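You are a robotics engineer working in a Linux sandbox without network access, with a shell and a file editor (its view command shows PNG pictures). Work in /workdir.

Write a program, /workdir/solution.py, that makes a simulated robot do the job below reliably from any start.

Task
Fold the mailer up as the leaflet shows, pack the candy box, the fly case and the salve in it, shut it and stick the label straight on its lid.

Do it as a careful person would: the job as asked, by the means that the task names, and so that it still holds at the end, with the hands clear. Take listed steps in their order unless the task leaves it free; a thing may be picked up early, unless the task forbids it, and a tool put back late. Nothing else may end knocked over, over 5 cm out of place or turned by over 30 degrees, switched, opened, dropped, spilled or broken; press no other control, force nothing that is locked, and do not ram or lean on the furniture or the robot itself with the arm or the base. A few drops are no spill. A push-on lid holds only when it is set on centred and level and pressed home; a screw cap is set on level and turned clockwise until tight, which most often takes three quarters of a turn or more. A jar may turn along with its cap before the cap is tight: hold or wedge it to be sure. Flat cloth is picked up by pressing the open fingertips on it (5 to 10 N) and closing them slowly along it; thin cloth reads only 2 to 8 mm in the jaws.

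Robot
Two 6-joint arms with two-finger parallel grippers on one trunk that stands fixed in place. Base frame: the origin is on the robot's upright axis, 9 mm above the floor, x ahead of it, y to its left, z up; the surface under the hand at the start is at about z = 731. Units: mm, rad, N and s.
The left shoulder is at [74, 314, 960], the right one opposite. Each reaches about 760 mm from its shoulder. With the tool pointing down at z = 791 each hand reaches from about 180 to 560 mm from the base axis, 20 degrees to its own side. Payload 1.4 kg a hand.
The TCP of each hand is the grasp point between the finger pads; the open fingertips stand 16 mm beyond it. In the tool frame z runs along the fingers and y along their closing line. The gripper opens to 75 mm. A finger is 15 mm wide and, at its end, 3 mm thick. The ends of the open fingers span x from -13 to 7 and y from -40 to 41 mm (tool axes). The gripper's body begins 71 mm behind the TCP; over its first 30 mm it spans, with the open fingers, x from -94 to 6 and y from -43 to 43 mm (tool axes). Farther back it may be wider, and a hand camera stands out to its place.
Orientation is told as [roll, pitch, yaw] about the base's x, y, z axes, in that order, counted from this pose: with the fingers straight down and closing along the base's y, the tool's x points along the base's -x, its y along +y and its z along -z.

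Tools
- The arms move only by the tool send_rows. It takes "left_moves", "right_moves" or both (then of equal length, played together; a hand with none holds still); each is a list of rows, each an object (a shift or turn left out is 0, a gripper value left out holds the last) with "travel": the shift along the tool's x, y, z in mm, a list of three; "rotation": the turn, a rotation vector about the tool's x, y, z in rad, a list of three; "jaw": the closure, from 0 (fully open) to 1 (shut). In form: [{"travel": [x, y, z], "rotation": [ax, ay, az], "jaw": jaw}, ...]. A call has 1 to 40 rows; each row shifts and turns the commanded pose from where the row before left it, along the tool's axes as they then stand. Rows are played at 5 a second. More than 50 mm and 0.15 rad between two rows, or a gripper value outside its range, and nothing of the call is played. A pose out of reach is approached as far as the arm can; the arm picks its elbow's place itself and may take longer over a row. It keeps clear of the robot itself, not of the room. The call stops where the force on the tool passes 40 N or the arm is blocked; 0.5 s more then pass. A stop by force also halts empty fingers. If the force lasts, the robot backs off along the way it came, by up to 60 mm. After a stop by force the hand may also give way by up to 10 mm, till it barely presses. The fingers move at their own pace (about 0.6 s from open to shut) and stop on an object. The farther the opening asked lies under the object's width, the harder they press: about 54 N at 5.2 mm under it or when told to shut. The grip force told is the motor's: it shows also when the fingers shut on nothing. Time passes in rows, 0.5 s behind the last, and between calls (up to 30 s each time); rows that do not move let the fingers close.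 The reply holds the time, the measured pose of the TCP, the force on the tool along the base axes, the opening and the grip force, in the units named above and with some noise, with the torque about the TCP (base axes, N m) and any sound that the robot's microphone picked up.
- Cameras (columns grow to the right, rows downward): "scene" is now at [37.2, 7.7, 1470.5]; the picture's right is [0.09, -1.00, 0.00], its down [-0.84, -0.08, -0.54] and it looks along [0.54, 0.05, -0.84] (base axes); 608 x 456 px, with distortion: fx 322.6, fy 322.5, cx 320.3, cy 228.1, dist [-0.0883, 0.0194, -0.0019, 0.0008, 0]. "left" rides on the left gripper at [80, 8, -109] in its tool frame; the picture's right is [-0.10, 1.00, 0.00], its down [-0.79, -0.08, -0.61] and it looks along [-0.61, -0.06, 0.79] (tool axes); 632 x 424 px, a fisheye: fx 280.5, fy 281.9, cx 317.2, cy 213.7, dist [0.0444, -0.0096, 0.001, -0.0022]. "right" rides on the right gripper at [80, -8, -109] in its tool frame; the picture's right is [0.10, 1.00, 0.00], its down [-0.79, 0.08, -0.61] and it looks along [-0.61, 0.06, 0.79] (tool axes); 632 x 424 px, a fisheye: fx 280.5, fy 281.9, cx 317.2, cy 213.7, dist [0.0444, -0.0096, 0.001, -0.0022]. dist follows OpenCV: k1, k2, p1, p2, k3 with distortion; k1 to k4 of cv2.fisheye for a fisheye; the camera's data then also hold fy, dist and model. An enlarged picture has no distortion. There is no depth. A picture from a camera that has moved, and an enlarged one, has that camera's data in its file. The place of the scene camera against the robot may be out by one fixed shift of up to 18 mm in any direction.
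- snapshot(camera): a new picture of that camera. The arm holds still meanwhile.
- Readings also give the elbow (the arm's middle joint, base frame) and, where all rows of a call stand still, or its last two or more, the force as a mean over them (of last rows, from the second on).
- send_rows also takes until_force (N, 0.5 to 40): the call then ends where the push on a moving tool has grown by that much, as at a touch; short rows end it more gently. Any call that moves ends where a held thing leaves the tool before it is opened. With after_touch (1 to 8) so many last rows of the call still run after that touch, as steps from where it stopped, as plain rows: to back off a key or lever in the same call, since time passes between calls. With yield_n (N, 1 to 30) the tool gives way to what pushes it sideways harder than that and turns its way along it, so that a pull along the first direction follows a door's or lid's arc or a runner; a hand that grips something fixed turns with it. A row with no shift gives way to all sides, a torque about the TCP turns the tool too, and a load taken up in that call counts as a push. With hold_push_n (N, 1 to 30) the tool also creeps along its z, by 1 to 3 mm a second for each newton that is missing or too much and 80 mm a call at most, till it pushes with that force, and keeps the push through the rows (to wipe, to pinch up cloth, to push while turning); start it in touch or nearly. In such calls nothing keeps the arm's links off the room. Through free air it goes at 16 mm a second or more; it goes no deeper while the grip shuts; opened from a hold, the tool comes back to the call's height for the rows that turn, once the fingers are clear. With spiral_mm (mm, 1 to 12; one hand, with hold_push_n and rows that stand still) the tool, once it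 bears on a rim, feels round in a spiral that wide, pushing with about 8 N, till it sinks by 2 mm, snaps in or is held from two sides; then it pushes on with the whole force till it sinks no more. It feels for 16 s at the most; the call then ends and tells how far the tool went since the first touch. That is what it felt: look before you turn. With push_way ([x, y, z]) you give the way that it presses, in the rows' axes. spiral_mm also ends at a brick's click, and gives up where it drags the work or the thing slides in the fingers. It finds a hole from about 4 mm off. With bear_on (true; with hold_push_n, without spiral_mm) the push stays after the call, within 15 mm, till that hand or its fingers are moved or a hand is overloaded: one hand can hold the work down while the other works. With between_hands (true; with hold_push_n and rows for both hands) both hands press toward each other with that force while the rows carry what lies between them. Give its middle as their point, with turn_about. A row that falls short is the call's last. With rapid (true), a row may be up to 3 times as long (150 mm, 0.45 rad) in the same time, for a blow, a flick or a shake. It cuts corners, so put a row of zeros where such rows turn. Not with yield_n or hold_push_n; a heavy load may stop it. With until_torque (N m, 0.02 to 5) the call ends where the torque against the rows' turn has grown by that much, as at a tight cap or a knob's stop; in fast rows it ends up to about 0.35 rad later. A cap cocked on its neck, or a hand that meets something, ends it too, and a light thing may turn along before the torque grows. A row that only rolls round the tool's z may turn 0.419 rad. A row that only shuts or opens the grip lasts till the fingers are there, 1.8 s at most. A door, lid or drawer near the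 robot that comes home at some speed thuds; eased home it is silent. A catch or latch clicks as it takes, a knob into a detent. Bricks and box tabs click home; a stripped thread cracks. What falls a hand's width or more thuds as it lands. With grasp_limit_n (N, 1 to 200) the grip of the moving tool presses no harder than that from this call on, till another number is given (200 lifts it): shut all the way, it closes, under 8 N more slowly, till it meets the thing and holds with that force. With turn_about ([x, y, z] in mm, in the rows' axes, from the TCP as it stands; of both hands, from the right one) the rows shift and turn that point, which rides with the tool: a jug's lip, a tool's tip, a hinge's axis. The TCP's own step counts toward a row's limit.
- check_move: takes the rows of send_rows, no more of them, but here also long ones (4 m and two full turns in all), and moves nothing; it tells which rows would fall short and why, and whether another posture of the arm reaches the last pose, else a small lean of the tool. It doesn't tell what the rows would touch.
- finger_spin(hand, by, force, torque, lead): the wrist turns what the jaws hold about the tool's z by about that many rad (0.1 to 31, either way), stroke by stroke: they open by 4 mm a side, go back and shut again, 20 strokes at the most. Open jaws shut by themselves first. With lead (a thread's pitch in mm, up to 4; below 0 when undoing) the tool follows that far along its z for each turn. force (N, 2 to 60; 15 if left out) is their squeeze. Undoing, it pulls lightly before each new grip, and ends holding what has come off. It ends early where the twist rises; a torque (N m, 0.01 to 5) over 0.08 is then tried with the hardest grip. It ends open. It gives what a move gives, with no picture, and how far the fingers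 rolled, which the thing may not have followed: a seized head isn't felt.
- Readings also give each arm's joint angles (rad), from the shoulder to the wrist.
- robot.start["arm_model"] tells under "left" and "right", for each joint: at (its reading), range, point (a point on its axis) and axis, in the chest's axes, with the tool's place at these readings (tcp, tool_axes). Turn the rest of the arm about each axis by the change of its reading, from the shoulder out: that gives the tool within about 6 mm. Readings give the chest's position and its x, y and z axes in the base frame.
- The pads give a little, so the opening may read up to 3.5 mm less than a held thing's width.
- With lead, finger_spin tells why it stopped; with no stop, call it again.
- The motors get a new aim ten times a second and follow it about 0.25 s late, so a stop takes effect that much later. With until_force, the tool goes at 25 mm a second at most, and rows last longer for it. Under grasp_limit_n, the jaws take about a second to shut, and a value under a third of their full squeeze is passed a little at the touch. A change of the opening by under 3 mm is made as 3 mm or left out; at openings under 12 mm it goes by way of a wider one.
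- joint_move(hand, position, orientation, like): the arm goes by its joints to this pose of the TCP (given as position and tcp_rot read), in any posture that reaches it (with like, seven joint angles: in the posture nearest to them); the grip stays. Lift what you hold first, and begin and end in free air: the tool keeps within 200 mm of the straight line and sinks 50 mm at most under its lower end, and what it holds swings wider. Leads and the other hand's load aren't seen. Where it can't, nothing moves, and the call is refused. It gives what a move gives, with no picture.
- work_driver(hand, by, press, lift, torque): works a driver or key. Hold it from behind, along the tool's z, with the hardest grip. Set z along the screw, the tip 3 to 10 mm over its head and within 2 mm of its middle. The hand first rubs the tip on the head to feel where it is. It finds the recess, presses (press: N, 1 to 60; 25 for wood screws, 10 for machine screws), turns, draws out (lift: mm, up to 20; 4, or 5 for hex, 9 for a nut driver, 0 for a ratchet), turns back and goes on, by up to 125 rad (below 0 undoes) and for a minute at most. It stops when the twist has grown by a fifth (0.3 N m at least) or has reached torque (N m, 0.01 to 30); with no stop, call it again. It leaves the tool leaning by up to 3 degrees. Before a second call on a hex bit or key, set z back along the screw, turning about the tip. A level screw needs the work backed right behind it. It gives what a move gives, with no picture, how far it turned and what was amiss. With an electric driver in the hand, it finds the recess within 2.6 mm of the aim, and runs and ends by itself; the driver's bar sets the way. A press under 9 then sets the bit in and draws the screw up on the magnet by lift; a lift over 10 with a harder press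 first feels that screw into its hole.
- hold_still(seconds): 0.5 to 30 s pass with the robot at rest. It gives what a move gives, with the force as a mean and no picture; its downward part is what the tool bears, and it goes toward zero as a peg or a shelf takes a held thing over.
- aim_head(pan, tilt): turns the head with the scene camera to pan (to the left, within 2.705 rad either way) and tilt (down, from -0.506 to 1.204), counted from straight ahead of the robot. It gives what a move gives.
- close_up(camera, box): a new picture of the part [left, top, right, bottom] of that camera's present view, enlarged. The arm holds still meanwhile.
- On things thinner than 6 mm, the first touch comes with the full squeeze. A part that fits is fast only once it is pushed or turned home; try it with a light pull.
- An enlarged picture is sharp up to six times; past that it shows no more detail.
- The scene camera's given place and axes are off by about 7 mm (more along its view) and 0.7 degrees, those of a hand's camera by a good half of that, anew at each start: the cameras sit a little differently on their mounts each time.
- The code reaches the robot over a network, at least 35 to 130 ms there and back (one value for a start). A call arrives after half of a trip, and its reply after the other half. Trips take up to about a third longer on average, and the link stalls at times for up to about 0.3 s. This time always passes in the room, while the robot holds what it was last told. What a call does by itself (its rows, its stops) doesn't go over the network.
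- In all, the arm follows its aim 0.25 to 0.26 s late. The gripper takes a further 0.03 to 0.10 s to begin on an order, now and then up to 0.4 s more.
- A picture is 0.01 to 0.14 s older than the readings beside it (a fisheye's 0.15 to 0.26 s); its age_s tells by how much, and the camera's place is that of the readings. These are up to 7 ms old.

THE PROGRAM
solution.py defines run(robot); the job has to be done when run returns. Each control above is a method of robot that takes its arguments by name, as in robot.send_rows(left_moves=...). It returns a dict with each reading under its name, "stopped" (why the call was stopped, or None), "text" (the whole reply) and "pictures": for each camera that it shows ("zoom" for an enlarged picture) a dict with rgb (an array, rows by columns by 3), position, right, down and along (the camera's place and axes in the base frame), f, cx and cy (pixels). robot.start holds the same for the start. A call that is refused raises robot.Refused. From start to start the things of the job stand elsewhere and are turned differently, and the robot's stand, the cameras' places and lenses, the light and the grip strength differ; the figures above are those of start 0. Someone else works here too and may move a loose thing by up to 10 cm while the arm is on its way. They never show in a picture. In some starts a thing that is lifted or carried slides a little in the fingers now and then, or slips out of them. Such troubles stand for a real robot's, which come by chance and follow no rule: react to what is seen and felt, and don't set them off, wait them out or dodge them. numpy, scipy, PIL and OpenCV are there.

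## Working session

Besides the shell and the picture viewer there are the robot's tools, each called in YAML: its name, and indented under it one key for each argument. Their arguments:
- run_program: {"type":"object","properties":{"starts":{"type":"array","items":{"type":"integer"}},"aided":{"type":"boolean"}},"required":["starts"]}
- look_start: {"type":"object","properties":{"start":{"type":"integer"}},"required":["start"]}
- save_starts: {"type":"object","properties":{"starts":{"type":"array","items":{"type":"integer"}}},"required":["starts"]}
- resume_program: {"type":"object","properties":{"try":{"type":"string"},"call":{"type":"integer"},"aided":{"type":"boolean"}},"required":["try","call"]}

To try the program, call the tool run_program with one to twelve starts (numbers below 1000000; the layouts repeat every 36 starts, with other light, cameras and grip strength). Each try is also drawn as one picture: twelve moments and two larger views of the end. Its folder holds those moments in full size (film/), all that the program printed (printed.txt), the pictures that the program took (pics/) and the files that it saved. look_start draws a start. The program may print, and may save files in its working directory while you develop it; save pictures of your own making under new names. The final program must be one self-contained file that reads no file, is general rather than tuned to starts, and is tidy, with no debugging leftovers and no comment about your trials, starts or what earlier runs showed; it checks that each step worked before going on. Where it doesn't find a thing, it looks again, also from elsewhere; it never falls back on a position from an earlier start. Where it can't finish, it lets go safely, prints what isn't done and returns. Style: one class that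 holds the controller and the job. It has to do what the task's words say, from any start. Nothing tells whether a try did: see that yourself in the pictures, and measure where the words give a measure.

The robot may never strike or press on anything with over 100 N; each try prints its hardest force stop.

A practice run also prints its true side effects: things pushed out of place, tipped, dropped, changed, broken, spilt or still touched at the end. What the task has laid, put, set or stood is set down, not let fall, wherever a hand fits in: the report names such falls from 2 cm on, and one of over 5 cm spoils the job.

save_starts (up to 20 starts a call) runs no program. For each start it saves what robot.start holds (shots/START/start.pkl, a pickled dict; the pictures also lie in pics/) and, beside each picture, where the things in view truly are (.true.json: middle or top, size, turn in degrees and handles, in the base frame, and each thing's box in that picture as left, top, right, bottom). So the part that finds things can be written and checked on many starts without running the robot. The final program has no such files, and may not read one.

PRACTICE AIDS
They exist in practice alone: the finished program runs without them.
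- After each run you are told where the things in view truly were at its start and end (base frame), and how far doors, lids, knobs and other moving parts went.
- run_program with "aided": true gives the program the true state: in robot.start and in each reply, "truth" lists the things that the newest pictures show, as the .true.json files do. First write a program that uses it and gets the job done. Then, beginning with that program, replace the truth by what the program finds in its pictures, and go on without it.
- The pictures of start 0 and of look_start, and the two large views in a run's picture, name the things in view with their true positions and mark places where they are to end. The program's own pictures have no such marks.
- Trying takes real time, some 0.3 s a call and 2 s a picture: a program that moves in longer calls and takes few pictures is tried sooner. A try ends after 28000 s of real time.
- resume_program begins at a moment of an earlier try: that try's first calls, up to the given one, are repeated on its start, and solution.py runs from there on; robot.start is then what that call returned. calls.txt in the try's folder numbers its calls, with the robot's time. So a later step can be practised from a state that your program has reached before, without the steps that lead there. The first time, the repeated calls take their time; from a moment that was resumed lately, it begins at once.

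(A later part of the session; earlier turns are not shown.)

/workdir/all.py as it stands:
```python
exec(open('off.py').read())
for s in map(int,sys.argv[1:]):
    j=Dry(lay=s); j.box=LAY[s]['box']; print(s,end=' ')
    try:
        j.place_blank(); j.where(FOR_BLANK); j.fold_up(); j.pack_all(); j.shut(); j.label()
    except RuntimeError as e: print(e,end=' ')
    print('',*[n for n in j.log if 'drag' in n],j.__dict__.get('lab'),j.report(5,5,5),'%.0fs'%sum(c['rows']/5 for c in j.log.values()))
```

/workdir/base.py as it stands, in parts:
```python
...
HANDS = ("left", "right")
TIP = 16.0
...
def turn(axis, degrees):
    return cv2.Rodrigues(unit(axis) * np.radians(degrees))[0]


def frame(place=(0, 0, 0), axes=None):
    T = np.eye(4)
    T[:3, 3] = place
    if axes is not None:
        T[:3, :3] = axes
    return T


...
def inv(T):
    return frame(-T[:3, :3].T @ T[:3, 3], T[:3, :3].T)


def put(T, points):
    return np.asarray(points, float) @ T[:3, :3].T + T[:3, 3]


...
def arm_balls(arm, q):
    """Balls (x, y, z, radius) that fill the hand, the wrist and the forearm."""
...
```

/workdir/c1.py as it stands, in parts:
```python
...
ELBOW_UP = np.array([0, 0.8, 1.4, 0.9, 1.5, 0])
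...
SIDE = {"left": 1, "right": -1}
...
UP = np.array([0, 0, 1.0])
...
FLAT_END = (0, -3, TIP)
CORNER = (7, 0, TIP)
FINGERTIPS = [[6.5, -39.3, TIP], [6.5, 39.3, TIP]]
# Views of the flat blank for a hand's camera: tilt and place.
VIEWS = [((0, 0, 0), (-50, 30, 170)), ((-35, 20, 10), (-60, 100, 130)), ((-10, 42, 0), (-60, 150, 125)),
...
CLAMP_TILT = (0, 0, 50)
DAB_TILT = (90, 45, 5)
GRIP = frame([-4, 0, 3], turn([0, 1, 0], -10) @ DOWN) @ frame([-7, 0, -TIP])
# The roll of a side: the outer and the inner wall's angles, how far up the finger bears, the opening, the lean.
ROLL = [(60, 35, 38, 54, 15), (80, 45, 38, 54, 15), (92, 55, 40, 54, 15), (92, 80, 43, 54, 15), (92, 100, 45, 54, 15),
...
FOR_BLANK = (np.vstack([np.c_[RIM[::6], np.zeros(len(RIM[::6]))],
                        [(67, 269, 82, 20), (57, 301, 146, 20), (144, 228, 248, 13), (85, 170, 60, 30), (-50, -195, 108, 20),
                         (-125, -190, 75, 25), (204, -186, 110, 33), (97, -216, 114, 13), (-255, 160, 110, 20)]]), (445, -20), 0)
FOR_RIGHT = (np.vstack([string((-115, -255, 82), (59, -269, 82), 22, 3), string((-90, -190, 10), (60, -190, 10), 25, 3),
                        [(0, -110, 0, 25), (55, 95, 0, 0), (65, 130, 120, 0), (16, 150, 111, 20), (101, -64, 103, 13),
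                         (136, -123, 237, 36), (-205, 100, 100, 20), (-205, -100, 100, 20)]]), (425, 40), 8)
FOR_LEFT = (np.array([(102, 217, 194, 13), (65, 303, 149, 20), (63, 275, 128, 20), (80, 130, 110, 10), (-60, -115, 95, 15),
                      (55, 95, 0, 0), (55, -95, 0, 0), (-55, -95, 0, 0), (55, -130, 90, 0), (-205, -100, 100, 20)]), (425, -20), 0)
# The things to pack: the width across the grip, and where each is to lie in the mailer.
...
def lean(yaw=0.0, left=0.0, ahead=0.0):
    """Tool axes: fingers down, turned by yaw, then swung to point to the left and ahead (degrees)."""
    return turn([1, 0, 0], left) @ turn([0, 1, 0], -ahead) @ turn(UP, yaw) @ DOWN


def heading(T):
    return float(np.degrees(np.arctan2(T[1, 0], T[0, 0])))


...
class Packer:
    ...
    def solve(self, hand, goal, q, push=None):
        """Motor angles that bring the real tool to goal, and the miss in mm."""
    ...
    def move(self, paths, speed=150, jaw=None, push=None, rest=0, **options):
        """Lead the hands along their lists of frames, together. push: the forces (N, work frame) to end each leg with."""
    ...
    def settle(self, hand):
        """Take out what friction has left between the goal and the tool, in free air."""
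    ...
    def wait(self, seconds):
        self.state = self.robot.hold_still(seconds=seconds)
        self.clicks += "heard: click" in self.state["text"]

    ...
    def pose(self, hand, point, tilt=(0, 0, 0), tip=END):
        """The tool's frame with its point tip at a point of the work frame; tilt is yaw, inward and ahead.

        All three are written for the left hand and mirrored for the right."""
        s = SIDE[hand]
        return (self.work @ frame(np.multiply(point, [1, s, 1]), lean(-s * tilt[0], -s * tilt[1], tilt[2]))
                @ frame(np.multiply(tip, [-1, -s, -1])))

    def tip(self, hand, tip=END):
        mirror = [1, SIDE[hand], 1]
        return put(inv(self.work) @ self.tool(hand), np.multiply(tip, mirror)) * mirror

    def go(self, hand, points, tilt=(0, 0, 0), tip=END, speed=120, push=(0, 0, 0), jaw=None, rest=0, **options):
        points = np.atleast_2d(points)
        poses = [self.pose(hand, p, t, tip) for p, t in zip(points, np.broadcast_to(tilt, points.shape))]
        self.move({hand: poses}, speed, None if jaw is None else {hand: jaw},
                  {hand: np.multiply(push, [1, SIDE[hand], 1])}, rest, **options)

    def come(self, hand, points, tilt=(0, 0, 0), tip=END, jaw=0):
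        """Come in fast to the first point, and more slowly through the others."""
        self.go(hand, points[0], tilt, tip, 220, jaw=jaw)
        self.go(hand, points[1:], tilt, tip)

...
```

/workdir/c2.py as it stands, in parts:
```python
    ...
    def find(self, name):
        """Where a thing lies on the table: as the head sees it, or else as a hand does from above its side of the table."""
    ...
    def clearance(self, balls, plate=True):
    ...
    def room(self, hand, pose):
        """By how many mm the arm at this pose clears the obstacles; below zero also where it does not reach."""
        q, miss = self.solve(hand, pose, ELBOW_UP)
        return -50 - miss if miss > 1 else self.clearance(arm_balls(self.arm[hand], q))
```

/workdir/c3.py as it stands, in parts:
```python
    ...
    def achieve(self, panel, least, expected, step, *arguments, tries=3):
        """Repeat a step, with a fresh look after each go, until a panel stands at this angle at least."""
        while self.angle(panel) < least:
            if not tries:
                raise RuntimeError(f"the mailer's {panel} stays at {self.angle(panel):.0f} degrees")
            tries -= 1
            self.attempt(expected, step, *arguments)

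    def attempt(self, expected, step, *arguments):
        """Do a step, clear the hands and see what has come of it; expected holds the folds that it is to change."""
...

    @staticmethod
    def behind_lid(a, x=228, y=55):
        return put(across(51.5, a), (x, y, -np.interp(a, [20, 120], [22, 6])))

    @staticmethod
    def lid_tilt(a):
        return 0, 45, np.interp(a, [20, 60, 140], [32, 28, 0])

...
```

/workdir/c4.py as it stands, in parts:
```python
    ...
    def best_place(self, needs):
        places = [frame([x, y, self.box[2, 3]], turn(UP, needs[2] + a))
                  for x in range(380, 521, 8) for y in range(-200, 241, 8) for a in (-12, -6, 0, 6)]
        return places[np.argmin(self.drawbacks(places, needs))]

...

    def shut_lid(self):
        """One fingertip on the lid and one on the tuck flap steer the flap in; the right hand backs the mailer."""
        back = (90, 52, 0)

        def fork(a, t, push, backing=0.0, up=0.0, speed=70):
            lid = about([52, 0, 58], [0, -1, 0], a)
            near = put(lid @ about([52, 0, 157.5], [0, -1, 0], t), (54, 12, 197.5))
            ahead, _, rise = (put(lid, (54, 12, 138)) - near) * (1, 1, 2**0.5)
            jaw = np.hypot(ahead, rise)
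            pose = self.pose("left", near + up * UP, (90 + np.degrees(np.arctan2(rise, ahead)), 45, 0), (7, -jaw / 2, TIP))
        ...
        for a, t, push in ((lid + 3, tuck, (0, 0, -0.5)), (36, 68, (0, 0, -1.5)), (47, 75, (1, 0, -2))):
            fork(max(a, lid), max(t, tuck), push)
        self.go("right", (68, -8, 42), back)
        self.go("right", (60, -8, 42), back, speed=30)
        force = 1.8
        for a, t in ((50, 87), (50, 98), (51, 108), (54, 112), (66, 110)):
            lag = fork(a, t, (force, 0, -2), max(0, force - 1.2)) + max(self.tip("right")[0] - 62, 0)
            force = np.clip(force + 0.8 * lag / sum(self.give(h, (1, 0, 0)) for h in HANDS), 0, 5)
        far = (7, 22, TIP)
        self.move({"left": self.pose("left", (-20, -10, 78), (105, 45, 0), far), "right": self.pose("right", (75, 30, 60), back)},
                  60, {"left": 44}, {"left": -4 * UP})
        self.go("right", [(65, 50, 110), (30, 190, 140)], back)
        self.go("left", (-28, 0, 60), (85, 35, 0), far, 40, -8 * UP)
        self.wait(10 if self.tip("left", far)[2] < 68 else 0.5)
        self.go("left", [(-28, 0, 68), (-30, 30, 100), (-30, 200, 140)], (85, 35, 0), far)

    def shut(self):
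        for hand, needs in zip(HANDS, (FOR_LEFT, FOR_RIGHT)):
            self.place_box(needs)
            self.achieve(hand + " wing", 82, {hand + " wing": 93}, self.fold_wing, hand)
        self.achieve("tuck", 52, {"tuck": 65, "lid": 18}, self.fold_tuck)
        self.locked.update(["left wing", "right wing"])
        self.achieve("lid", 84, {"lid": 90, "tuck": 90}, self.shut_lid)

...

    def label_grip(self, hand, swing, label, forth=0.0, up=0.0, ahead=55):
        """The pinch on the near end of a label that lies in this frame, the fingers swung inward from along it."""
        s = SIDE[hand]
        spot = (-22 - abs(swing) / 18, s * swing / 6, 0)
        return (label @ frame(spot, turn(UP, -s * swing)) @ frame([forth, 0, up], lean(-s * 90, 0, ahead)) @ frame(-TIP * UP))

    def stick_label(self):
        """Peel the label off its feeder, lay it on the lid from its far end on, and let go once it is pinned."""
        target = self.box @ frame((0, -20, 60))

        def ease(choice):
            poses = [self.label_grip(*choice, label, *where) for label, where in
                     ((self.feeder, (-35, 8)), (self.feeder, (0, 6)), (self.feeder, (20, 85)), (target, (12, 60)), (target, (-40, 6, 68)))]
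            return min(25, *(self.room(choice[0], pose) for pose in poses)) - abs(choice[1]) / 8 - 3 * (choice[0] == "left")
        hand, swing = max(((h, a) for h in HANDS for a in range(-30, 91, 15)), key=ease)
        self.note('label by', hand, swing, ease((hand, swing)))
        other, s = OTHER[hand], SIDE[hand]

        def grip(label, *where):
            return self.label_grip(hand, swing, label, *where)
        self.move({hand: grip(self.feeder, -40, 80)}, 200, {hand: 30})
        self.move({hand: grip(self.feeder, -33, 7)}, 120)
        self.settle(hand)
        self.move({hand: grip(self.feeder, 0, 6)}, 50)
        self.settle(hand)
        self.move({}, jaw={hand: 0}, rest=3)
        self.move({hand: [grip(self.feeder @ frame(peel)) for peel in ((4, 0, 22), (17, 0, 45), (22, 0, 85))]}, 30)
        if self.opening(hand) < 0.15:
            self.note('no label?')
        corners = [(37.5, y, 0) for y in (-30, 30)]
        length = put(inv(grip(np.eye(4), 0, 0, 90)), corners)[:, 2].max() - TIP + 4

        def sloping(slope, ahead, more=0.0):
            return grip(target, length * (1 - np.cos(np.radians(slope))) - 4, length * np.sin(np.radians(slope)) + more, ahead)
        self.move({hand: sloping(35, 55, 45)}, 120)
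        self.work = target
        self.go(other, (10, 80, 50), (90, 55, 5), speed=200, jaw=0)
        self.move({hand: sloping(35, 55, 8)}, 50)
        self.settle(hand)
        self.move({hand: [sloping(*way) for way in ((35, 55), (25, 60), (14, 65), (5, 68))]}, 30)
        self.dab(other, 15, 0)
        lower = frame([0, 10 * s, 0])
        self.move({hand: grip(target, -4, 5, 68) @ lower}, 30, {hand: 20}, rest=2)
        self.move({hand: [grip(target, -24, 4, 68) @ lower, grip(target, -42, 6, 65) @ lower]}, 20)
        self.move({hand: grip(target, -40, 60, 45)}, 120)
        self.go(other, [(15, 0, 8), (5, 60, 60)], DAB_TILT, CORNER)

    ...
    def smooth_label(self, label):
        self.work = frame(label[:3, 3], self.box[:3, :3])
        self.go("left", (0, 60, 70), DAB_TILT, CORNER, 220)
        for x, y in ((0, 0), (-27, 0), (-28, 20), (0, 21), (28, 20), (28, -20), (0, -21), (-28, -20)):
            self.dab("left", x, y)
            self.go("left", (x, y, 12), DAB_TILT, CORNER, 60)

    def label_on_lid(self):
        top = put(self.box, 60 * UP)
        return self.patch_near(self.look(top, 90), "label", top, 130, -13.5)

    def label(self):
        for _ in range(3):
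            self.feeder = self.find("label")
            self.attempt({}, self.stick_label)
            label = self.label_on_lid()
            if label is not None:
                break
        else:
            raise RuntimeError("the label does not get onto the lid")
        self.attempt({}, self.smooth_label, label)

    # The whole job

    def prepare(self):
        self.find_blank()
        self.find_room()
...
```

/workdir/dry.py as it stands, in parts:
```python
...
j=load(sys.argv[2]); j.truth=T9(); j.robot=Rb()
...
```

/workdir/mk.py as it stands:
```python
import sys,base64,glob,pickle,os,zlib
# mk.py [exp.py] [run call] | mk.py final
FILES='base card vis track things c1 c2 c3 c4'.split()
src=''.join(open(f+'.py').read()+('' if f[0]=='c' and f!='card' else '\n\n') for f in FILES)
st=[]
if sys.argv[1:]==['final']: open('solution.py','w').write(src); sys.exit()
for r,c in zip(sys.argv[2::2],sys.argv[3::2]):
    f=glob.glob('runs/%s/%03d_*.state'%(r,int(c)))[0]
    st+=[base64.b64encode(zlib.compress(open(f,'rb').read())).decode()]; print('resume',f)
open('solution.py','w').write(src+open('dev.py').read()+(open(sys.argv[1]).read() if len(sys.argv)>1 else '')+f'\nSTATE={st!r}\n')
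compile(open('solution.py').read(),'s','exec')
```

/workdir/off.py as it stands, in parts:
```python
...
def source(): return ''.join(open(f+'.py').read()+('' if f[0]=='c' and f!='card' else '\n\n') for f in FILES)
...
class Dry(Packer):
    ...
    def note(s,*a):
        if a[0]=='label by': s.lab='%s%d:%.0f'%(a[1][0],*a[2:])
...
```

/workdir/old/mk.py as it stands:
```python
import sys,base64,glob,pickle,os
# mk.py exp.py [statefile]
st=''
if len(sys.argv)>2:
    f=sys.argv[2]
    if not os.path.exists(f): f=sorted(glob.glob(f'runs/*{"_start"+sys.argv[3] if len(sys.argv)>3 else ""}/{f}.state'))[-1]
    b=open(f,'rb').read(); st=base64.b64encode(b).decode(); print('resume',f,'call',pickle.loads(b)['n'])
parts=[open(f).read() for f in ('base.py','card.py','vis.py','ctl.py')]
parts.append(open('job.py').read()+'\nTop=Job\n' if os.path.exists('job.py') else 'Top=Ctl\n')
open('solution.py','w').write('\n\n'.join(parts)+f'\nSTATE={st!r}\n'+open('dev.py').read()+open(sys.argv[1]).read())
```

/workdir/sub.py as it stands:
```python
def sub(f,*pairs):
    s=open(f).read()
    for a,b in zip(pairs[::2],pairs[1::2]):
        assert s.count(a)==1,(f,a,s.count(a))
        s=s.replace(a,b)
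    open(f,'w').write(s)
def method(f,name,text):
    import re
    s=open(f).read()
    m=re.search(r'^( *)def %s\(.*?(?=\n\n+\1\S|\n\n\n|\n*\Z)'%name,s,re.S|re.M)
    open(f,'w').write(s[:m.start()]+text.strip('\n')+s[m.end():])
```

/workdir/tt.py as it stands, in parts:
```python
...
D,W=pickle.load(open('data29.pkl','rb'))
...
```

```bash
cd /workdir && cat > t.py <<'EOF'
from sub import *
sub('c1.py','''[(67, 269, 82, 20), (57, 301, 146, 20), (144, 228, 248, 13), (85, 170, 60, 30), (-50, -195, 108, 20),
                         (-125, -190, 75, 25), (204, -186, 110, 33), (97, -216, 114, 13), (-255, 160, 110, 20)]]), (445, -20), 0)''',
'''[(67, 269, 82, 20), (57, 301, 146, 20), (144, 215, 235, 13), (125, 268, 255, 13), (85, 160, 55, 20),
                         (-125, -190, 80, 25), (49, -155, 53, 20), (181, -181, 59, 13), (249, -211, 89, 13), (97, -216, 114, 13),
                         (-216, 166, 74, 20)]]), (440, -20), 0)''',
'(-205, 100, 100, 20), (-205, -100, 100, 20)]]), (425, 40), 8)','(72, -269, 85, 20), (-195, 100, 100, 20)]]), (435, 40), 8)',
'(-205, -100, 100, 20)]), (425, -20), 0)','(-195, -100, 100, 20)]), (425, -20), 4)')
sub('c4.py','range(380, 521, 8)','range(380, 485, 8)')
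sub('all.py',"; j.label()","")
EOF
python3 t.py; export OMP_NUM_THREADS=1; time (python3 all.py $(seq 0 17) > o1.txt & python3 all.py $(seq 18 35) > o2.txt; wait); cat o1.txt o2.txt
```

```text
0 (436,40,-0|2)(444,104,8|11)(428,-16,4|0)(444,104,8|11) dragf None  980s
1 (412,-24,6|28)(420,72,8|6)(420,72,8|7)(420,72,8|6) dragf None crease_wall-:o1 nudge_wallsl:o-4 fold_wingl:o-2 946s
2 (428,48,0|5)(428,112,8|11)(428,-16,4|0)(428,112,8|11) dragf None  974s
3 (420,24,6|22)(420,120,8|12)(428,-16,4|0)(420,120,8|12) None nudge_wallsl:o-6 966s
4 (404,16,-6|22)(420,136,8|14)(428,-8,4|0)(420,136,8|14) dragc None slide:o-1 lift_back:o-13 974s
5 (444,24,-0|1)(412,96,8|9)(412,96,8|8)(412,96,8|9) drags None  1006s
6 (460,-24,-0|5)(468,32,8|6)(468,32,8|7)(468,32,8|6) drags dragf dragc None  982s
7 (444,144,6|19)(428,32,8|3)(428,32,8|4)(428,32,8|3) None lift_back:m17,o-10 bend_back:m12 949s
8 (420,48,6|22)(412,136,2|15)(428,-16,4|0)(412,136,2|15) dragc None nudge_wallsl:o-3 shut_lid:m10 974s
9 (444,-16,0|0)(428,40,8|2)(428,40,8|4)(428,40,8|2) None  942s
10 (396,-16,0|27)(420,96,8|9)(420,96,8|9)(420,96,8|9) dragc dragf None crease_wall-:o2 crease_wall1:o4 nudge_wallsl:o-9 fold_wingl:o-6 969s
11 (476,-40,-0|12)(460,40,8|5)(460,40,8|7)(460,40,8|5) dragc None  958s
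12 (428,-48,-12|16)(436,40,8|1)(436,40,8|4)(436,40,8|1) dragc None slide:o-14 998s
13 (436,96,6|12)(428,32,8|4)(428,32,8|4)(428,32,8|4) dragc None lift_back:m7,o1 956s
14 (436,-0,0|1)(428,88,8|7)(428,88,8|8)(428,88,8|7) dragc dragf None  969s
15 (444,32,-0|2)(444,32,-0|14)(444,32,-0|4)(444,32,-0|14) dragf None fold_tuck:m5 942s
16 (428,-32,-6|8)(436,40,8|1)(436,40,8|4)(436,40,8|1) dragc dragf None  967s
17 (444,-8,0|0)(436,40,8|1)(436,40,8|4)(436,40,8|1) dragc drags None  964s
18 (428,-48,-6|11)(436,40,8|1)(436,40,8|4)(436,40,8|1) None slide:m18 992s
19 (436,-24,-0|2)(436,40,8|1)(436,40,8|4)(436,40,8|1) drags None  956s
20 (484,64,-12|25)(412,144,8|15)(428,-8,10|6)(412,144,8|15) dragc None slide:o-9 raise_innerl:o-29 crease_wall-:o-11 bend_back:o-19 fold_earl1:o-34 fold_earl-:o-37 nudge_wallsl:m8,o-7 pull_sidel:o-18 roll_sidel:o-22 crease_topl:o-46 1034s
21 (436,8,6|24)(444,40,8|3)(444,40,8|5)(444,40,8|3) drags None lift_back:o-8 952s
22 (420,-8,6|17)(428,72,8|5)(428,72,8|6)(428,72,8|5) dragc dragf None  1013s
23 (452,-8,0|0)(436,48,8|2)(436,48,8|5)(436,48,8|2) dragc None  951s
24 (420,-24,-0|6)(436,40,8|1)(436,40,8|4)(436,40,8|1) dragf None slide:o0 1002s
25 (444,-8,-0|0)(428,64,8|4)(428,64,8|5)(428,64,8|4) drags dragc None  961s
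26 (380,112,-6|28)(412,224,14|28)(412,80,4|5)(412,224,14|28) None crease_wall-:o4 lift_back:o5 fold_earl1:o2 raise_innerr:m34 crease_topr:m5 shut_lid:m12 974s
27 (388,-48,-6|23)(436,40,8|1)(436,40,8|4)(436,40,8|1) dragc drags dragf None  978s
28 (420,80,6|18)(420,160,8|18)(428,16,4|0)(420,160,8|18) dragc None slide:o-16 shut_lid:m7 1026s
29 (436,32,-0|1)(420,64,2|8)(420,64,2|3)(420,64,2|8) dragf None fold_tuck:m6 950s
30 (444,-32,-0|23)(420,88,8|7)(420,88,8|7)(420,88,8|7) dragc dragf None  962s
31 (380,-48,-12|26)(436,40,8|1)(436,40,8|4)(436,40,8|1) dragc drags None slide:o-7 963s
32 (412,56,-6|11)(420,144,8|15)(428,0,4|0)(420,144,8|15) drags dragc None  1009s
33 (404,24,6|34)(412,88,-4|15)(412,-16,4|4)(412,88,-4|15) dragc dragf None crease_wall-:o-7 crease_wall1:o2 lift_back:o-5 nudge_wallsl:o-7 fold_tuck:m9 shut_lid:m9 988s
34 (444,96,6|13)(428,40,2|6)(428,40,2|2)(428,40,2|6) drags dragc None lift_back:m9,o-6 bend_back:m6 fold_tuck:m5 965s
35 (444,24,-0|1)(420,104,8|9)(420,104,8|9)(420,104,8|9) dragc None  954s
real	2m25.656s
user	4m44.808s
sys	0m0.954s
```

```bash
cd /workdir && cat > t.py <<'EOF'
from sub import *
sub('c1.py','(-216, 166, 74, 20)]])','(-46, 270, 106, 20), (-216, 166, 74, 20)]])')
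EOF
python3 t.py; cat > t.py <<'EOF'
exec(open('off.py').read())
def lg(hand,swing,flip,label,forth=0,up=0,ahead=55):
    s=SIDE[hand]; spot=(-22-abs(swing)/18,s*swing/6,0)
    return label@frame(spot,turn(UP,-s*swing))@frame([forth,0,up],lean(-s*90*flip,0,ahead))@frame(-TIP*UP)
def room(j,h,p):
    q,miss=j.solve(h,p,ELBOW_UP); b=arm_balls(j.arm[h],q)
    far=np.linalg.norm(b[:,:3]-p[:3,3],axis=1)>35
    return -50-miss if miss>1 else j.clearance(b[far])
for l in (12,18,22,2,1,20,0):
    j=Dry(435,40,8,l); print(l,j.feeder[:3,3],heading(j.feeder))
    for h in HANDS:
      for flip in (1,-1):
        for ahead in (40,55):
            print('  ',h[0],'%2d'%flip,ahead,*['%4.0f'%min(room(j,h,lg(h,sw,flip,j.feeder,*w,ahead)) for w in ((-30,8),(0,6),(20,85))) for sw in range(-90,121,15)])
print('target')
for h in HANDS:
  for flip in (1,-1): print('  ',h[0],'%2d'%flip,'  ',*['%4.0f'%min(room(j,h,lg(h,sw,flip,j.box@frame((0,-20,60)),*w)) for w in ((12,60),(-40,6,68))) for sw in range(-90,121,15)])
print('          ',*['%4d'%a for a in range(-90,121,15)])
EOF
OMP_NUM_THREADS=1 python3 t.py
```

```text
12 [ 237. -380.  817.] 0.0
   l  1 40 -106 -103 -100  -95  -90  -80  -75  -70  -65  -61  -57  -54  -52 -435 -429
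   l  1 55 -114 -111 -107 -105  -99  -84  -73  -67  -61  -55  -33  -33  -33 -431 -422
   l -1 40 -132 -127 -102  -97  -84  -78  -72  -66  -58  -54  -53  -54  -55  -58  -62
   l -1 55 -155 -149 -136 -110  -89  -73  -67  -61  -55  -31  -19   10   10  -52  -57
   r  1 40   23   14   -7   -9  -53  -55  -55  -62  -79  -78  -85  -93  -99   12   24
   r  1 55   10   10  -19  -31  -58  -63  -63  -68  -75  -82 -246 -172 -131  -55  -57
   r -1 40  -82  -69  -59  -55  -54  -17   -9   -9   -6   11   23   23   23   23   23
   r -1 55  -79  -72  -65  -62  -61  -54  -33  -27   -8   10   14   16  -52  -55  -57
18 [ 260. -344.  813.] 0.0
   l  1 40 -100  -97  -94  -87  -81  -75  -70  -65  -60  -56  -52  -13  -13 -394 -393
   l  1 55 -107 -104 -100  -92  -83  -75  -68  -62  -56  -37  -37  -37  -22 -384 -373
   l -1 40 -132 -124 -113 -101  -81  -77  -72  -65  -57  -11    9   23  -52  -55  -59
   l -1 55 -134 -125 -115 -100  -88  -70  -66  -61  -54  -22    4    6    6   12  -54
   r  1 40   23   23    9  -11  -11  -54  -55  -57  -64  -71  -79  -87  -94    7   24
   r  1 55    6    6    4  -22  -52  -59  -67  -64  -69  -76 -218 -187 -203  -52  -55
   r -1 40  -81  -73  -66  -58  -55  -55  -13  -13  -11   -2   23   23   23   23   23
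   r -1 55 -158  -78  -71  -65  -70  -61  -54  -35  -23   -4    6   10   16  -52  -55
22 [ 275. -318.  824.] 11.0
   l  1 40  -98  -96  -94  -88  -83  -77  -71  -66  -61  -57  -53   -2   -2 -372 -359
   l  1 55 -105 -104 -100  -92  -85  -78  -70  -63  -57  -51  -26  -26  -26 -360 -349
   l -1 40  -97 -113 -104  -95  -85  -79  -75  -69  -62  -54    9   23   23  -51  -55
   l -1 55 -105 -116 -104  -93  -82  -73  -69  -64  -58  -52   -2   16   16   16   16
   r  1 40   23   23    9   -0   -0  -52  -53  -57  -69  -73  -81  -89  -51   28  -51
   r  1 55   16   16   -2  -24  -53  -59  -61  -63  -70 -202 -229 -251  -51  -55  -57
   r -1 40  -79  -73  -68  -55  -53  -52   -0   -0    3   23   23   23   23   23   23
   r -1 55 -232  -75  -68  -62  -64  -58  -52  -24  -11   16   16   16   16  -54  -57
2 [ 338. -286.  825.] 24.000000000000004
   l  1 40  -97  -97  -95  -89  -85  -79  -73  -68  -63  -58  -54    6   16   28 -359
   l  1 55 -105 -105 -101  -95  -88  -81  -73  -66  -59  -54  -11   -7    8   20 -348
   l -1 40  -97  -95 -106  -98  -88  -80  -77  -72  -65  -58   23   23   23   23  -52
   l -1 55 -105 -177 -108  -96  -84  -75  -71  -67  -61  -55   16   16   16   16   16
   r  1 40   23   23   23   23   23   22   11  -58  -67  -75  -83  -58  -53  -51  -54
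   r  1 55   16   16   16   16  -54  -59  -57  -61 -200 -107 -122  -52  -53  -57  -61
   r -1 40  -76  -67  -59    9   24   28   24   23   23   23   23   23   23  -52  -54
   r -1 55 -133 -188  -62  -58  -59  -54   20   16   16   16   16   16  -54  -58  -62
1 [ 383. -327.  824.] 23.0
   l  1 40 -108 -107 -104 -100  -95  -89  -79  -74  -69  -65  -61  -57  -54  -53 -443
   l  1 55 -116 -115 -111 -106 -105  -97  -81  -72  -66  -60  -54   30   26   20 -437
   l -1 40 -108 -105 -109 -101  -90  -82  -76  -70  -63  -57  -54  -54  -55  -57  -60
   l -1 55 -116 -113 -126 -118 -114  -78  -71  -65  -60  -53   16   16   16   16  -54
   r  1 40   23   23   23   23   23   23  -52  -61  -70  -78 -112  -57  -52  -54  -57
   r  1 55   16   16   16   16  -54  -55  -54  -86  -70  -98 -112  -54  -56  -60  -64
   r -1 40  -71  -62  -54   34   31   28   24   23   23   23   23   23  -53  -56  -58
   r -1 55  -79 -103  -59  -55  -54   26   20   16   16   16   16  -53  -58  -62  -65
20 [ 371. -239.  806.] 13.0
   l  1 40  -92  -88  -85  -80  -75  -69  -64  -59  -54   32   33   34   31 -303 -317
   l  1 55 -100  -97  -90  -84  -77  -69  -62  -56    9   12   24   30   26 -291 -278
   l -1 40 -140  -96 -150  -84  -80  -77  -72  -65  -58   23   23   23   23   23  -52
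   l -1 55 -143  -94  -86  -80  -75  -71  -67  -61  -55   11   15   16   16   16   16
   r  1 40   23   23   23   23   23   23   24   28  -54  -63  -72  -80  -60  -55   24
   r  1 55   16   16   15   11   16   15  -56  -57  -57  -91  -82 -101  -55  -51  -55
   r -1 40  -86  -78  -70  -61  -52   28   24   23   23   23   23   23   23   23   23
   r -1 55 -118  -96  -80  -82  -56  -57  -55   15   16   16   16   16   16  -52  -57
0 [ 427. -286.  807.] 22.0
   l  1 40 -104 -103  -99  -95  -90  -81  -75  -70  -65  -60  -56  -53  -51   28 -418
   l  1 55 -111 -110 -106 -101  -96  -83  -74  -67  -61  -55   33   30   26   20 -410
   l -1 40 -104 -100 -103  -94  -85  -79  -74  -68  -61  -53  -51  -51  -53  -56  -59
   l -1 55 -112 -112 -137 -106  -97  -74  -68  -63  -57   16   16   16   16   16  -54
   r  1 40   23   23   23   23   23   23   24  -56  -64  -72  -84  -61  -61  -53  -56
   r  1 55   16   16   16   16   16   16   20  -55  -63  -70  -83  -67  -55  -58  -62
   r -1 40  -75  -66  -58   34   31   28   24   23   23   23   23   23  -51  -55  -58
   r -1 55  -80  -65  -57   33  -51   26   20   16   16   16   16   16  -56  -61  -65
target
   l  1     -87  -80  -71  -59   45   50   24    1  -12  -14    3   33  -54  -74  -80
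   l -1     -74  -83  -77  -72  -68  -62  -55   -6   -5   16   55   89  123  139   88
   r  1     -90  -81  -71  -59   46   22    3   -9  -10    6   35  -53  -84 -102 -134
   r -1     -83  -77  -72  -68  -63  -56   -2    0   23   62   34   23   19   31  -57
            -90  -75  -60  -45  -30  -15    0   15   30   45   60   75   90  105  120
```

```bash
cd /workdir; cat > t2.py <<'EOF'
exec(open('t.py').read().split('for l in')[0])
for l in range(36):
    j=Dry(435,40,8,l); print('%2d'%l,'%4.0f %4.0f %3.0f'%(*j.feeder[:2,3],heading(j.feeder)),end=' ')
    for flip in (1,-1):
        print('|',*['%4.0f'%min(room(j,'right',lg('right',sw,flip,j.feeder,*w)) for w in ((-30,8),(0,6),(20,85))) for sw in range(-15,76,15)],end=' ')
    print()
EOF
OMP_NUM_THREADS=1 python3 t2.py
```

```text
 0  427 -286  22 |   16   20  -55  -63  -70  -83  -67 |   26   20   16   16   16   16   16 
 1  383 -327  23 |  -55  -54  -86  -70  -98 -112  -54 |   26   20   16   16   16   16  -53 
 2  338 -286  24 |  -59  -57  -61 -200 -107 -122  -52 |  -54   20   16   16   16   16   16 
 3  517 -245   7 |   16   20   26   30  -58  -64  -70 |   26   20   16   16   16   16   16 
 4  468 -217 -32 |   16   20   26   30   33   33   30 |  -65  -58   16   16   16   16   16 
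 5  475 -306  31 |   16  -52  -60  -67  -71  -75  -59 |   26   20   16   16   16  -53  -88 
 6  567 -363 -42 |   16   20   26   30   33   33  -54 |  -59  -52   16   16   16   16   16 
 7  607 -137  25 |   16   20   26  -53  -60  -66 -283 |   26   20   16   16   16  -53  -60 
 8  431 -227 -31 |   16   20   26   30   33   33  -52 |  -66  -58   16   16   16   16   16 
 9  478 -323 -30 |   16   20   26   30   33  -52  -60 |  -57   20   16   16   16   16   16 
10  474 -291  22 |   16   20  -54  -62  -68  -72  -80 |   26   20   16   16   16   16  -54 
11  627 -377  41 |   16  -58  -64  -69  -73  -96 -120 |   26   20  -53  -59  -67  -74  -80 
12  237 -380   0 |  -63  -63  -68  -75  -82 -246 -172 |  -54  -33  -27   -8   10   14   16 
13  622 -206  37 |   16   20  -55  -62  -67 -303  -81 |   26   20   16   16  -55  -63  -70 
14  549 -284 -11 |   16   20   26   30   33  -58  -65 |   26   20   16   16   16   16   16 
15  585 -271  -3 |   16   20   26   30  -53  -60  -67 |   26   20   16   16   16   16   16 
16  438 -424   0 |   16   20  -53  -61  -68  -72  -78 |   26   20   16   16   16   16  -52 
17  469 -368 -35 |   16   20   26   30   33  -52  -60 |  -57   20   16   16   16   16   16 
18  260 -344   0 |  -59  -67  -64  -69  -76 -218 -187 |  -61  -54  -35  -23   -4    6   10 
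19  467 -404 -36 |   16   20   26   30   33  -55  -62 |  -54   20   16   16   16   16   16 
20  371 -239  13 |   15  -56  -57  -57  -91  -82 -101 |  -57  -55   15   16   16   16   16 
21  658 -233 -26 |   16   20   26   30   33   33  -54 |  -57   20   16   16   16   16   16 
22  275 -318  11 |  -59  -61  -63  -70 -202 -229 -251 |  -58  -52  -24  -11   16   16   16 
23  599 -354  51 |  -55  -62  -67  -71  -71  -84 -101 |   26   20  -54  -61  -68  -90 -100 
24  425 -437  12 |   16  -53  -61  -68  -72  -77  -86 |   26   20   16   16   16  -52  -57 
25  534 -305   3 |   16   20   26  -52  -59  -66  -70 |   26   20   16   16   16   16   16 
26  434 -160  27 |   16   20   26  -55  -62  -69  -68 |   26   20   16   16   16   16   16 
27  490 -433  12 |   16   20  -58  -64  -70  -74  -79 |   26   20   16   16   16  -53  -60 
28  399 -206 -30 |   16   20   26   30   31  -53  -51 |  -68  -61  -53  -52  -52   16   16 
29  574 -238 -28 |   16   20   26   30   33   33  -54 |  -59  -52   16   16   16   16   16 
30  524 -293  29 |   16   20  -57  -64  -69  -73  -62 |   26   20   16   16   16  -74  -62 
31  405 -332 -37 |   16   20   26   30  -54  -52  -66 |  -62  -54  -53  -53   16   16   16 
32  483 -214 -22 |   16   20   26   30   33   33  -56 |  -60  -53   16   16   16   16   16 
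33  551 -189 -22 |   16   20   26   30   33   33  -54 |  -59  -52   16   16   16   16   16 
34  593 -174  14 |   16   20   26   30  -56  -63  -68 |   26   20   16   16   16   16  -54 
35  484 -276  16 |   16   20   26  -57  -64  -70  -74 |   26   20   16   16   16   16  -51 
```

```bash
cd /workdir && cat > t.py <<'EOF'
from sub import *
method('c4.py','label_grip','''
    @staticmethod
    def label_grip(side, swing, label, forth=0.0, up=0.0, ahead=55):
        """The right hand's pinch on the near end of a label: its camera to one side, its fingers swung to the left."""
        spot = frame((-22 - swing / 18, -swing / 6, 0), turn(UP, swing))
        return label @ spot @ frame([forth, 0, up], lean(90 * side, 0, ahead)) @ frame([2, 0, -TIP])
''')
method('c4.py','stick_label','''
    def stick_label(self):
        """Peel the label off its feeder, lay it on the lid from its far end on, and let go once it is pinned."""
        def ease(choice):
            poses = [self.label_grip(*choice, self.feeder, *where) for where in ((-33, 7), (0, 6), (20, 85))]
            return min(12, *(self.room("right", pose) for pose in poses)) - choice[1] / 5 + choice[0]

        def grip(label, *where):
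            return self.label_grip(side, swing, label, *where)

        def sloping(slope, ahead, more=0.0):
            length = put(inv(grip(np.eye(4), 0, 0, 90)), (37.5, 30, 0))[2] - TIP + 4
            return grip(target, length * (1 - np.cos(np.radians(slope))) - 4, length * np.sin(np.radians(slope)) + more, ahead)
        side, swing = max(((s, a) for s in (1, -1) for a in range(0, 76, 15)), key=ease)
        self.note('label by', str(side), swing, ease((side, swing)))
        self.work = target = self.box @ frame(LABEL_PLACE)
        self.move({"right": grip(self.feeder, -40, 80)}, 200, {"right": 30})
        self.move({"right": grip(self.feeder, -33, 7)}, 120)
        self.settle("right")
        self.move({"right": grip(self.feeder, 0, 6)}, 50)
        self.settle("right")
        self.move({}, jaw={"right": 0}, rest=3)
        self.move({"right": [grip(self.feeder @ frame(peel)) for peel in ((4, 0, 22), (17, 0, 45), (22, 0, 85))]}, 30)
        self.move({"right": sloping(35, 55, 45)}, 120)
        self.go("left", (10, 80, 50), (90, 55, 5), speed=200, jaw=0)
        self.move({"right": sloping(35, 55, 8)}, 50)
        self.settle("right")
        self.move({"right": [sloping(*way) for way in ((35, 55), (25, 60), (14, 65), (5, 67))]}, 30)
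        self.dab(15, 0)
        lower = frame([0, -10 * side, 0])
        self.move({"right": grip(target, -4, 5, 67) @ lower}, 30, {"right": 20}, rest=2)
        self.move({"right": [grip(target, -24, 4, 66) @ lower, grip(target, -42, 7, 62) @ lower]}, 20)
        self.move({"right": grip(target, -40, 60, 45)}, 120)
        self.go("left", [(15, 0, 8), (5, 60, 60)], DAB_TILT, CORNER)
''')
method('c4.py','dab','''
    def dab(self, x, y):
        self.go("left", [(x, y + 5, 22), (x, y, 8)], DAB_TILT, CORNER, jaw=0)
        self.go("left", (x, y, -2), DAB_TILT, CORNER, 30, -6 * UP, rest=3)
''')
sub('c4.py','self.dab("left", x, y)','self.dab(x, y)')
sub('c1.py','DAB_TILT = (90, 45, 5)\n','DAB_TILT = (90, 45, 5)\nLABEL_PLACE = (0, -20, 60)\n')
EOF
python3 t.py; cat > t2.py <<'EOF'
exec(open('off.py').read())
SRC=source().split('\n')
for l,p in ((0,(444,104,8)),(1,(420,72,8)),(5,(412,96,8)),(12,(436,40,8)),(18,(436,40,8)),(20,(412,144,8)),(22,(428,72,8)),(23,(436,48,8)),(26,(412,224,14)),(33,(412,88,-4)),(9,(428,40,8)),(11,(460,40,8))):
    j=Dry(*p,l); j.label(); c=j.log['stick_label']
    print(l,j.box[2,3],j.lab,'miss %.0f gap %.0f obs %.0f'%(c['miss'],c['gap'],c['obs']),SRC[c['miss@'][1]-1].strip()[:60],'|',SRC[c['gap@']-1].strip()[:60])
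    B=np.vstack(c['balls']); W=np.c_[put(j.box,B[:,:3]),B[:,3]]; j.feeder=j.leaflet=None; g=j.clearance(W[:,None]); print('     plate %.0f'%g.min(),B[g.argmin()])
EOF
OMP_NUM_THREADS=1 python3 t2.py
```

```text
0 733.0 10:-0 miss 0 gap 15 obs -1 self.go("left", (x, y, -2), DAB_TILT, CORNER, 30, -6 * UP, r | self.move({"right": grip(target, -40, 60, 45)}, 120)
     plate 35 [-225.8  -26.9  181.9   45. ]
1 750.0 -0:-2 miss 9 gap 24 obs -1 self.move({"right": grip(target, -40, 60, 45)}, 120) | self.move({"right": grip(target, -4, 5, 67) @ lower}, 30, {"
     plate 29 [-233.3 -109.4  177.5   45. ]
5 744.0 -0:-2 miss 11 gap 24 obs -1 self.move({"right": grip(target, -40, 60, 45)}, 120) | self.move({"right": grip(target, -4, 5, 67) @ lower}, 30, {"
     plate 22 [-219.8  -69.9  156.5   33. ]
12 743.0 -45:-11 miss 0 gap 26 obs -1 self.go("left", (x, y, -2), DAB_TILT, CORNER, 30, -6 * UP, r | self.move({"right": grip(target, -4, 5, 67) @ lower}, 30, {"
     plate 6 [-328.4 -431.8  101.2    9. ]
18 739.0 -45:-13 miss 0 gap 26 obs -6 self.go("left", (x, y, -2), DAB_TILT, CORNER, 30, -6 * UP, r | self.move({"right": grip(target, -4, 5, 67) @ lower}, 30, {"
     plate -6 [-341.6 -429.   107.4   13. ]
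20 733.0 -15:-5 miss 0 gap 25 obs -1 self.go("left", (x, y, -2), DAB_TILT, CORNER, 30, -6 * UP, r | self.move({"right": grip(target, -4, 5, 67) @ lower}, 30, {"
     plate 11 [-280.7 -344.2  156.9   20. ]
22 751.0 -45:-11 miss 0 gap 26 obs -1 self.go("left", (x, y, -2), DAB_TILT, CORNER, 30, -6 * UP, r | self.move({"right": grip(target, -4, 5, 67) @ lower}, 30, {"
     plate 14 [-314.6 -470.8  106.9   13. ]
23 748.0 -0:-2 miss 6 gap 24 obs -1 self.move({"right": grip(target, -40, 60, 45)}, 120) | self.move({"right": grip(target, -4, 5, 67) @ lower}, 30, {"
     plate 33 [-238.1 -107.1  175.    45. ]
26 733.0 10:-0 miss 0 gap 20 obs -1 self.go("left", (x, y, -2), DAB_TILT, CORNER, 30, -6 * UP, r | self.move({"right": grip(target, -40, 60, 45)}, 120)
     plate 10 [-220.    22.   161.3   33. ]
33 734.0 10:-0 miss 0 gap 23 obs -1 self.go("left", (x, y, -2), DAB_TILT, CORNER, 30, -6 * UP, r | self.go("left", (10, 80, 50), (90, 55, 5), speed=200, jaw=0)
     plate 11 [-220.    22.   161.3   33. ]
9 741.0 10:-0 miss 0 gap 23 obs -1 self.go("left", (x, y, -2), DAB_TILT, CORNER, 30, -6 * UP, r | self.go("left", (10, 80, 50), (90, 55, 5), speed=200, jaw=0)
     plate 25 [-228.1  -26.6  180.5   45. ]
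11 741.0 -0:-2 miss 3 gap 24 obs -1 self.move({h: [frame(10 * UP) @ self.goal[h], drawn_back(sel | self.move({"right": grip(target, -4, 5, 67) @ lower}, 30, {"
     plate 42 [-256.4 -104.9  189.7   45. ]
```

```bash
cd /workdir && cat > t.py <<'EOF'
from sub import *
sub('c4.py','- choice[1] / 5 + choice[0]','- choice[1] / 8 + choice[0] / 2','grip(self.feeder, -40, 80)','grip(self.feeder, -30, 80)','grip(target, -40, 60, 45)','grip(target, -40, 60)')
sub('c2.py','''        return -50 - miss if miss > 1 else self.clearance(arm_balls(self.arm[hand], q))''','''        balls = arm_balls(self.arm[hand], q)
        return -50 - miss if miss > 1 else self.clearance(balls[np.linalg.norm(balls[:, :3] - pose[:3, 3], axis=1) > 35])''',
'''By how many mm the arm at this pose clears the obstacles; below zero also where it does not reach.''','''By how many mm the arm, fingertips aside, clears the obstacles at this pose; below zero where it does not reach.''')
s=open('c4.py').read()
a=s.index('        far = (7, 22, TIP)\n'); b=s.index('    def shut(self)')
s=s[:a]+'''        self.move({"left": self.pose("left", (-20, -10, 78), (105, 45, 0), FAR_TIP), "right": self.pose("right", (75, 30, 60), back)},
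                  60, {"left": 44}, {"left": -4 * UP})
        self.go("right", [(65, 50, 110), (30, 190, 140)], back)

    def shut_lid(self):
        tilt = (85, 35, 0)
        if self.folds["lid"] < 64:
            self.steer_tuck()
        else:
            self.come("left", [(-30, 60, 170), (-25, 0, 115)], tilt, FAR_TIP, 44)
        self.go("left", (-28, 0, 60), tilt, FAR_TIP, 40, -8 * UP)
        self.wait(10 if self.tip("left", FAR_TIP)[2] < 68 else 0.5)
        self.go("left", [(-28, 0, 68), (-30, 30, 100), (-30, 200, 140)], tilt, FAR_TIP)

'''+s[b:]
s=s.replace('''    def shut_lid(self):
        """One''','''    def steer_tuck(self):
        """One''')
open('c4.py','w').write(s)
sub('c1.py','CORNER = (7, 0, TIP)\n','CORNER = (7, 0, TIP)\nFAR_TIP = (7, 22, TIP)\n')
method('c4.py','label','''
    def label(self):
        for _ in range(3):
            self.feeder = self.find("label")
            self.attempt({}, self.stick_label)
            label = self.label_on_lid()
            if label is not None:
                break
        else:
            raise RuntimeError("the label does not get onto the lid")
        self.attempt({}, self.smooth_label, label)
        self.achieve("lid", 84, {"lid": 90, "tuck": 90}, self.shut_lid)
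        if abs(heading(inv(before) @ label)) > 8:
            raise RuntimeError("the label sticks askew")
'''.replace('        self.attempt({}, self.smooth_label, label)\n','        skew = heading(inv(self.box) @ label)\n        self.note("label", put(inv(self.box), label[:3, 3]), round(skew, 1))\n        self.attempt({}, self.smooth_label, label)\n').replace('abs(heading(inv(before) @ label))','abs(skew)'))
EOF
python3 t.py; OMP_NUM_THREADS=1 python3 t2.py | cut -c1-60; python3 mk.py
```

```text
0 733.0 10:12 miss 0 gap 23 obs -1 self.go("left", (x, y, -2
     plate 35 [-225.8  -26.9  181.9   45. ]
1 750.0 -0:12 miss 6 gap 24 obs -1 self.move({"right": grip(
     plate 29 [-233.3 -109.4  177.5   45. ]
5 744.0 -0:12 miss 8 gap 24 obs -1 self.move({"right": grip(
     plate 22 [-219.8  -69.9  156.5   33. ]
12 743.0 -60:4 miss 0 gap 26 obs -1 self.go("left", (x, y, -
     plate 14 [-418.9 -426.9  156.9   20. ]
18 739.0 -75:-0 miss 0 gap 27 obs -1 self.go("left", (x, y, 
     plate 10 [-379.3 -431.2  156.9   20. ]
20 733.0 -15:9 miss 0 gap 25 obs -1 self.go("left", (x, y, -
     plate 11 [-280.7 -344.2  156.9   20. ]
22 751.0 -45:6 miss 0 gap 26 obs -1 self.go("left", (x, y, -
     plate 14 [-314.6 -470.8  106.9   13. ]
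23 748.0 -0:12 miss 3 gap 24 obs -1 self.move({"right": grip
     plate 33 [-238.1 -107.1  175.    45. ]
Traceback (most recent call last):
  File "/workdir/t2.py", line 4, in <module>
    j=Dry(*p,l); j.label(); c=j.log['stick_label']
                 ~~~~~~~^^
  File "SRC", line 1559, in label
RuntimeError: the label sticks askew
```

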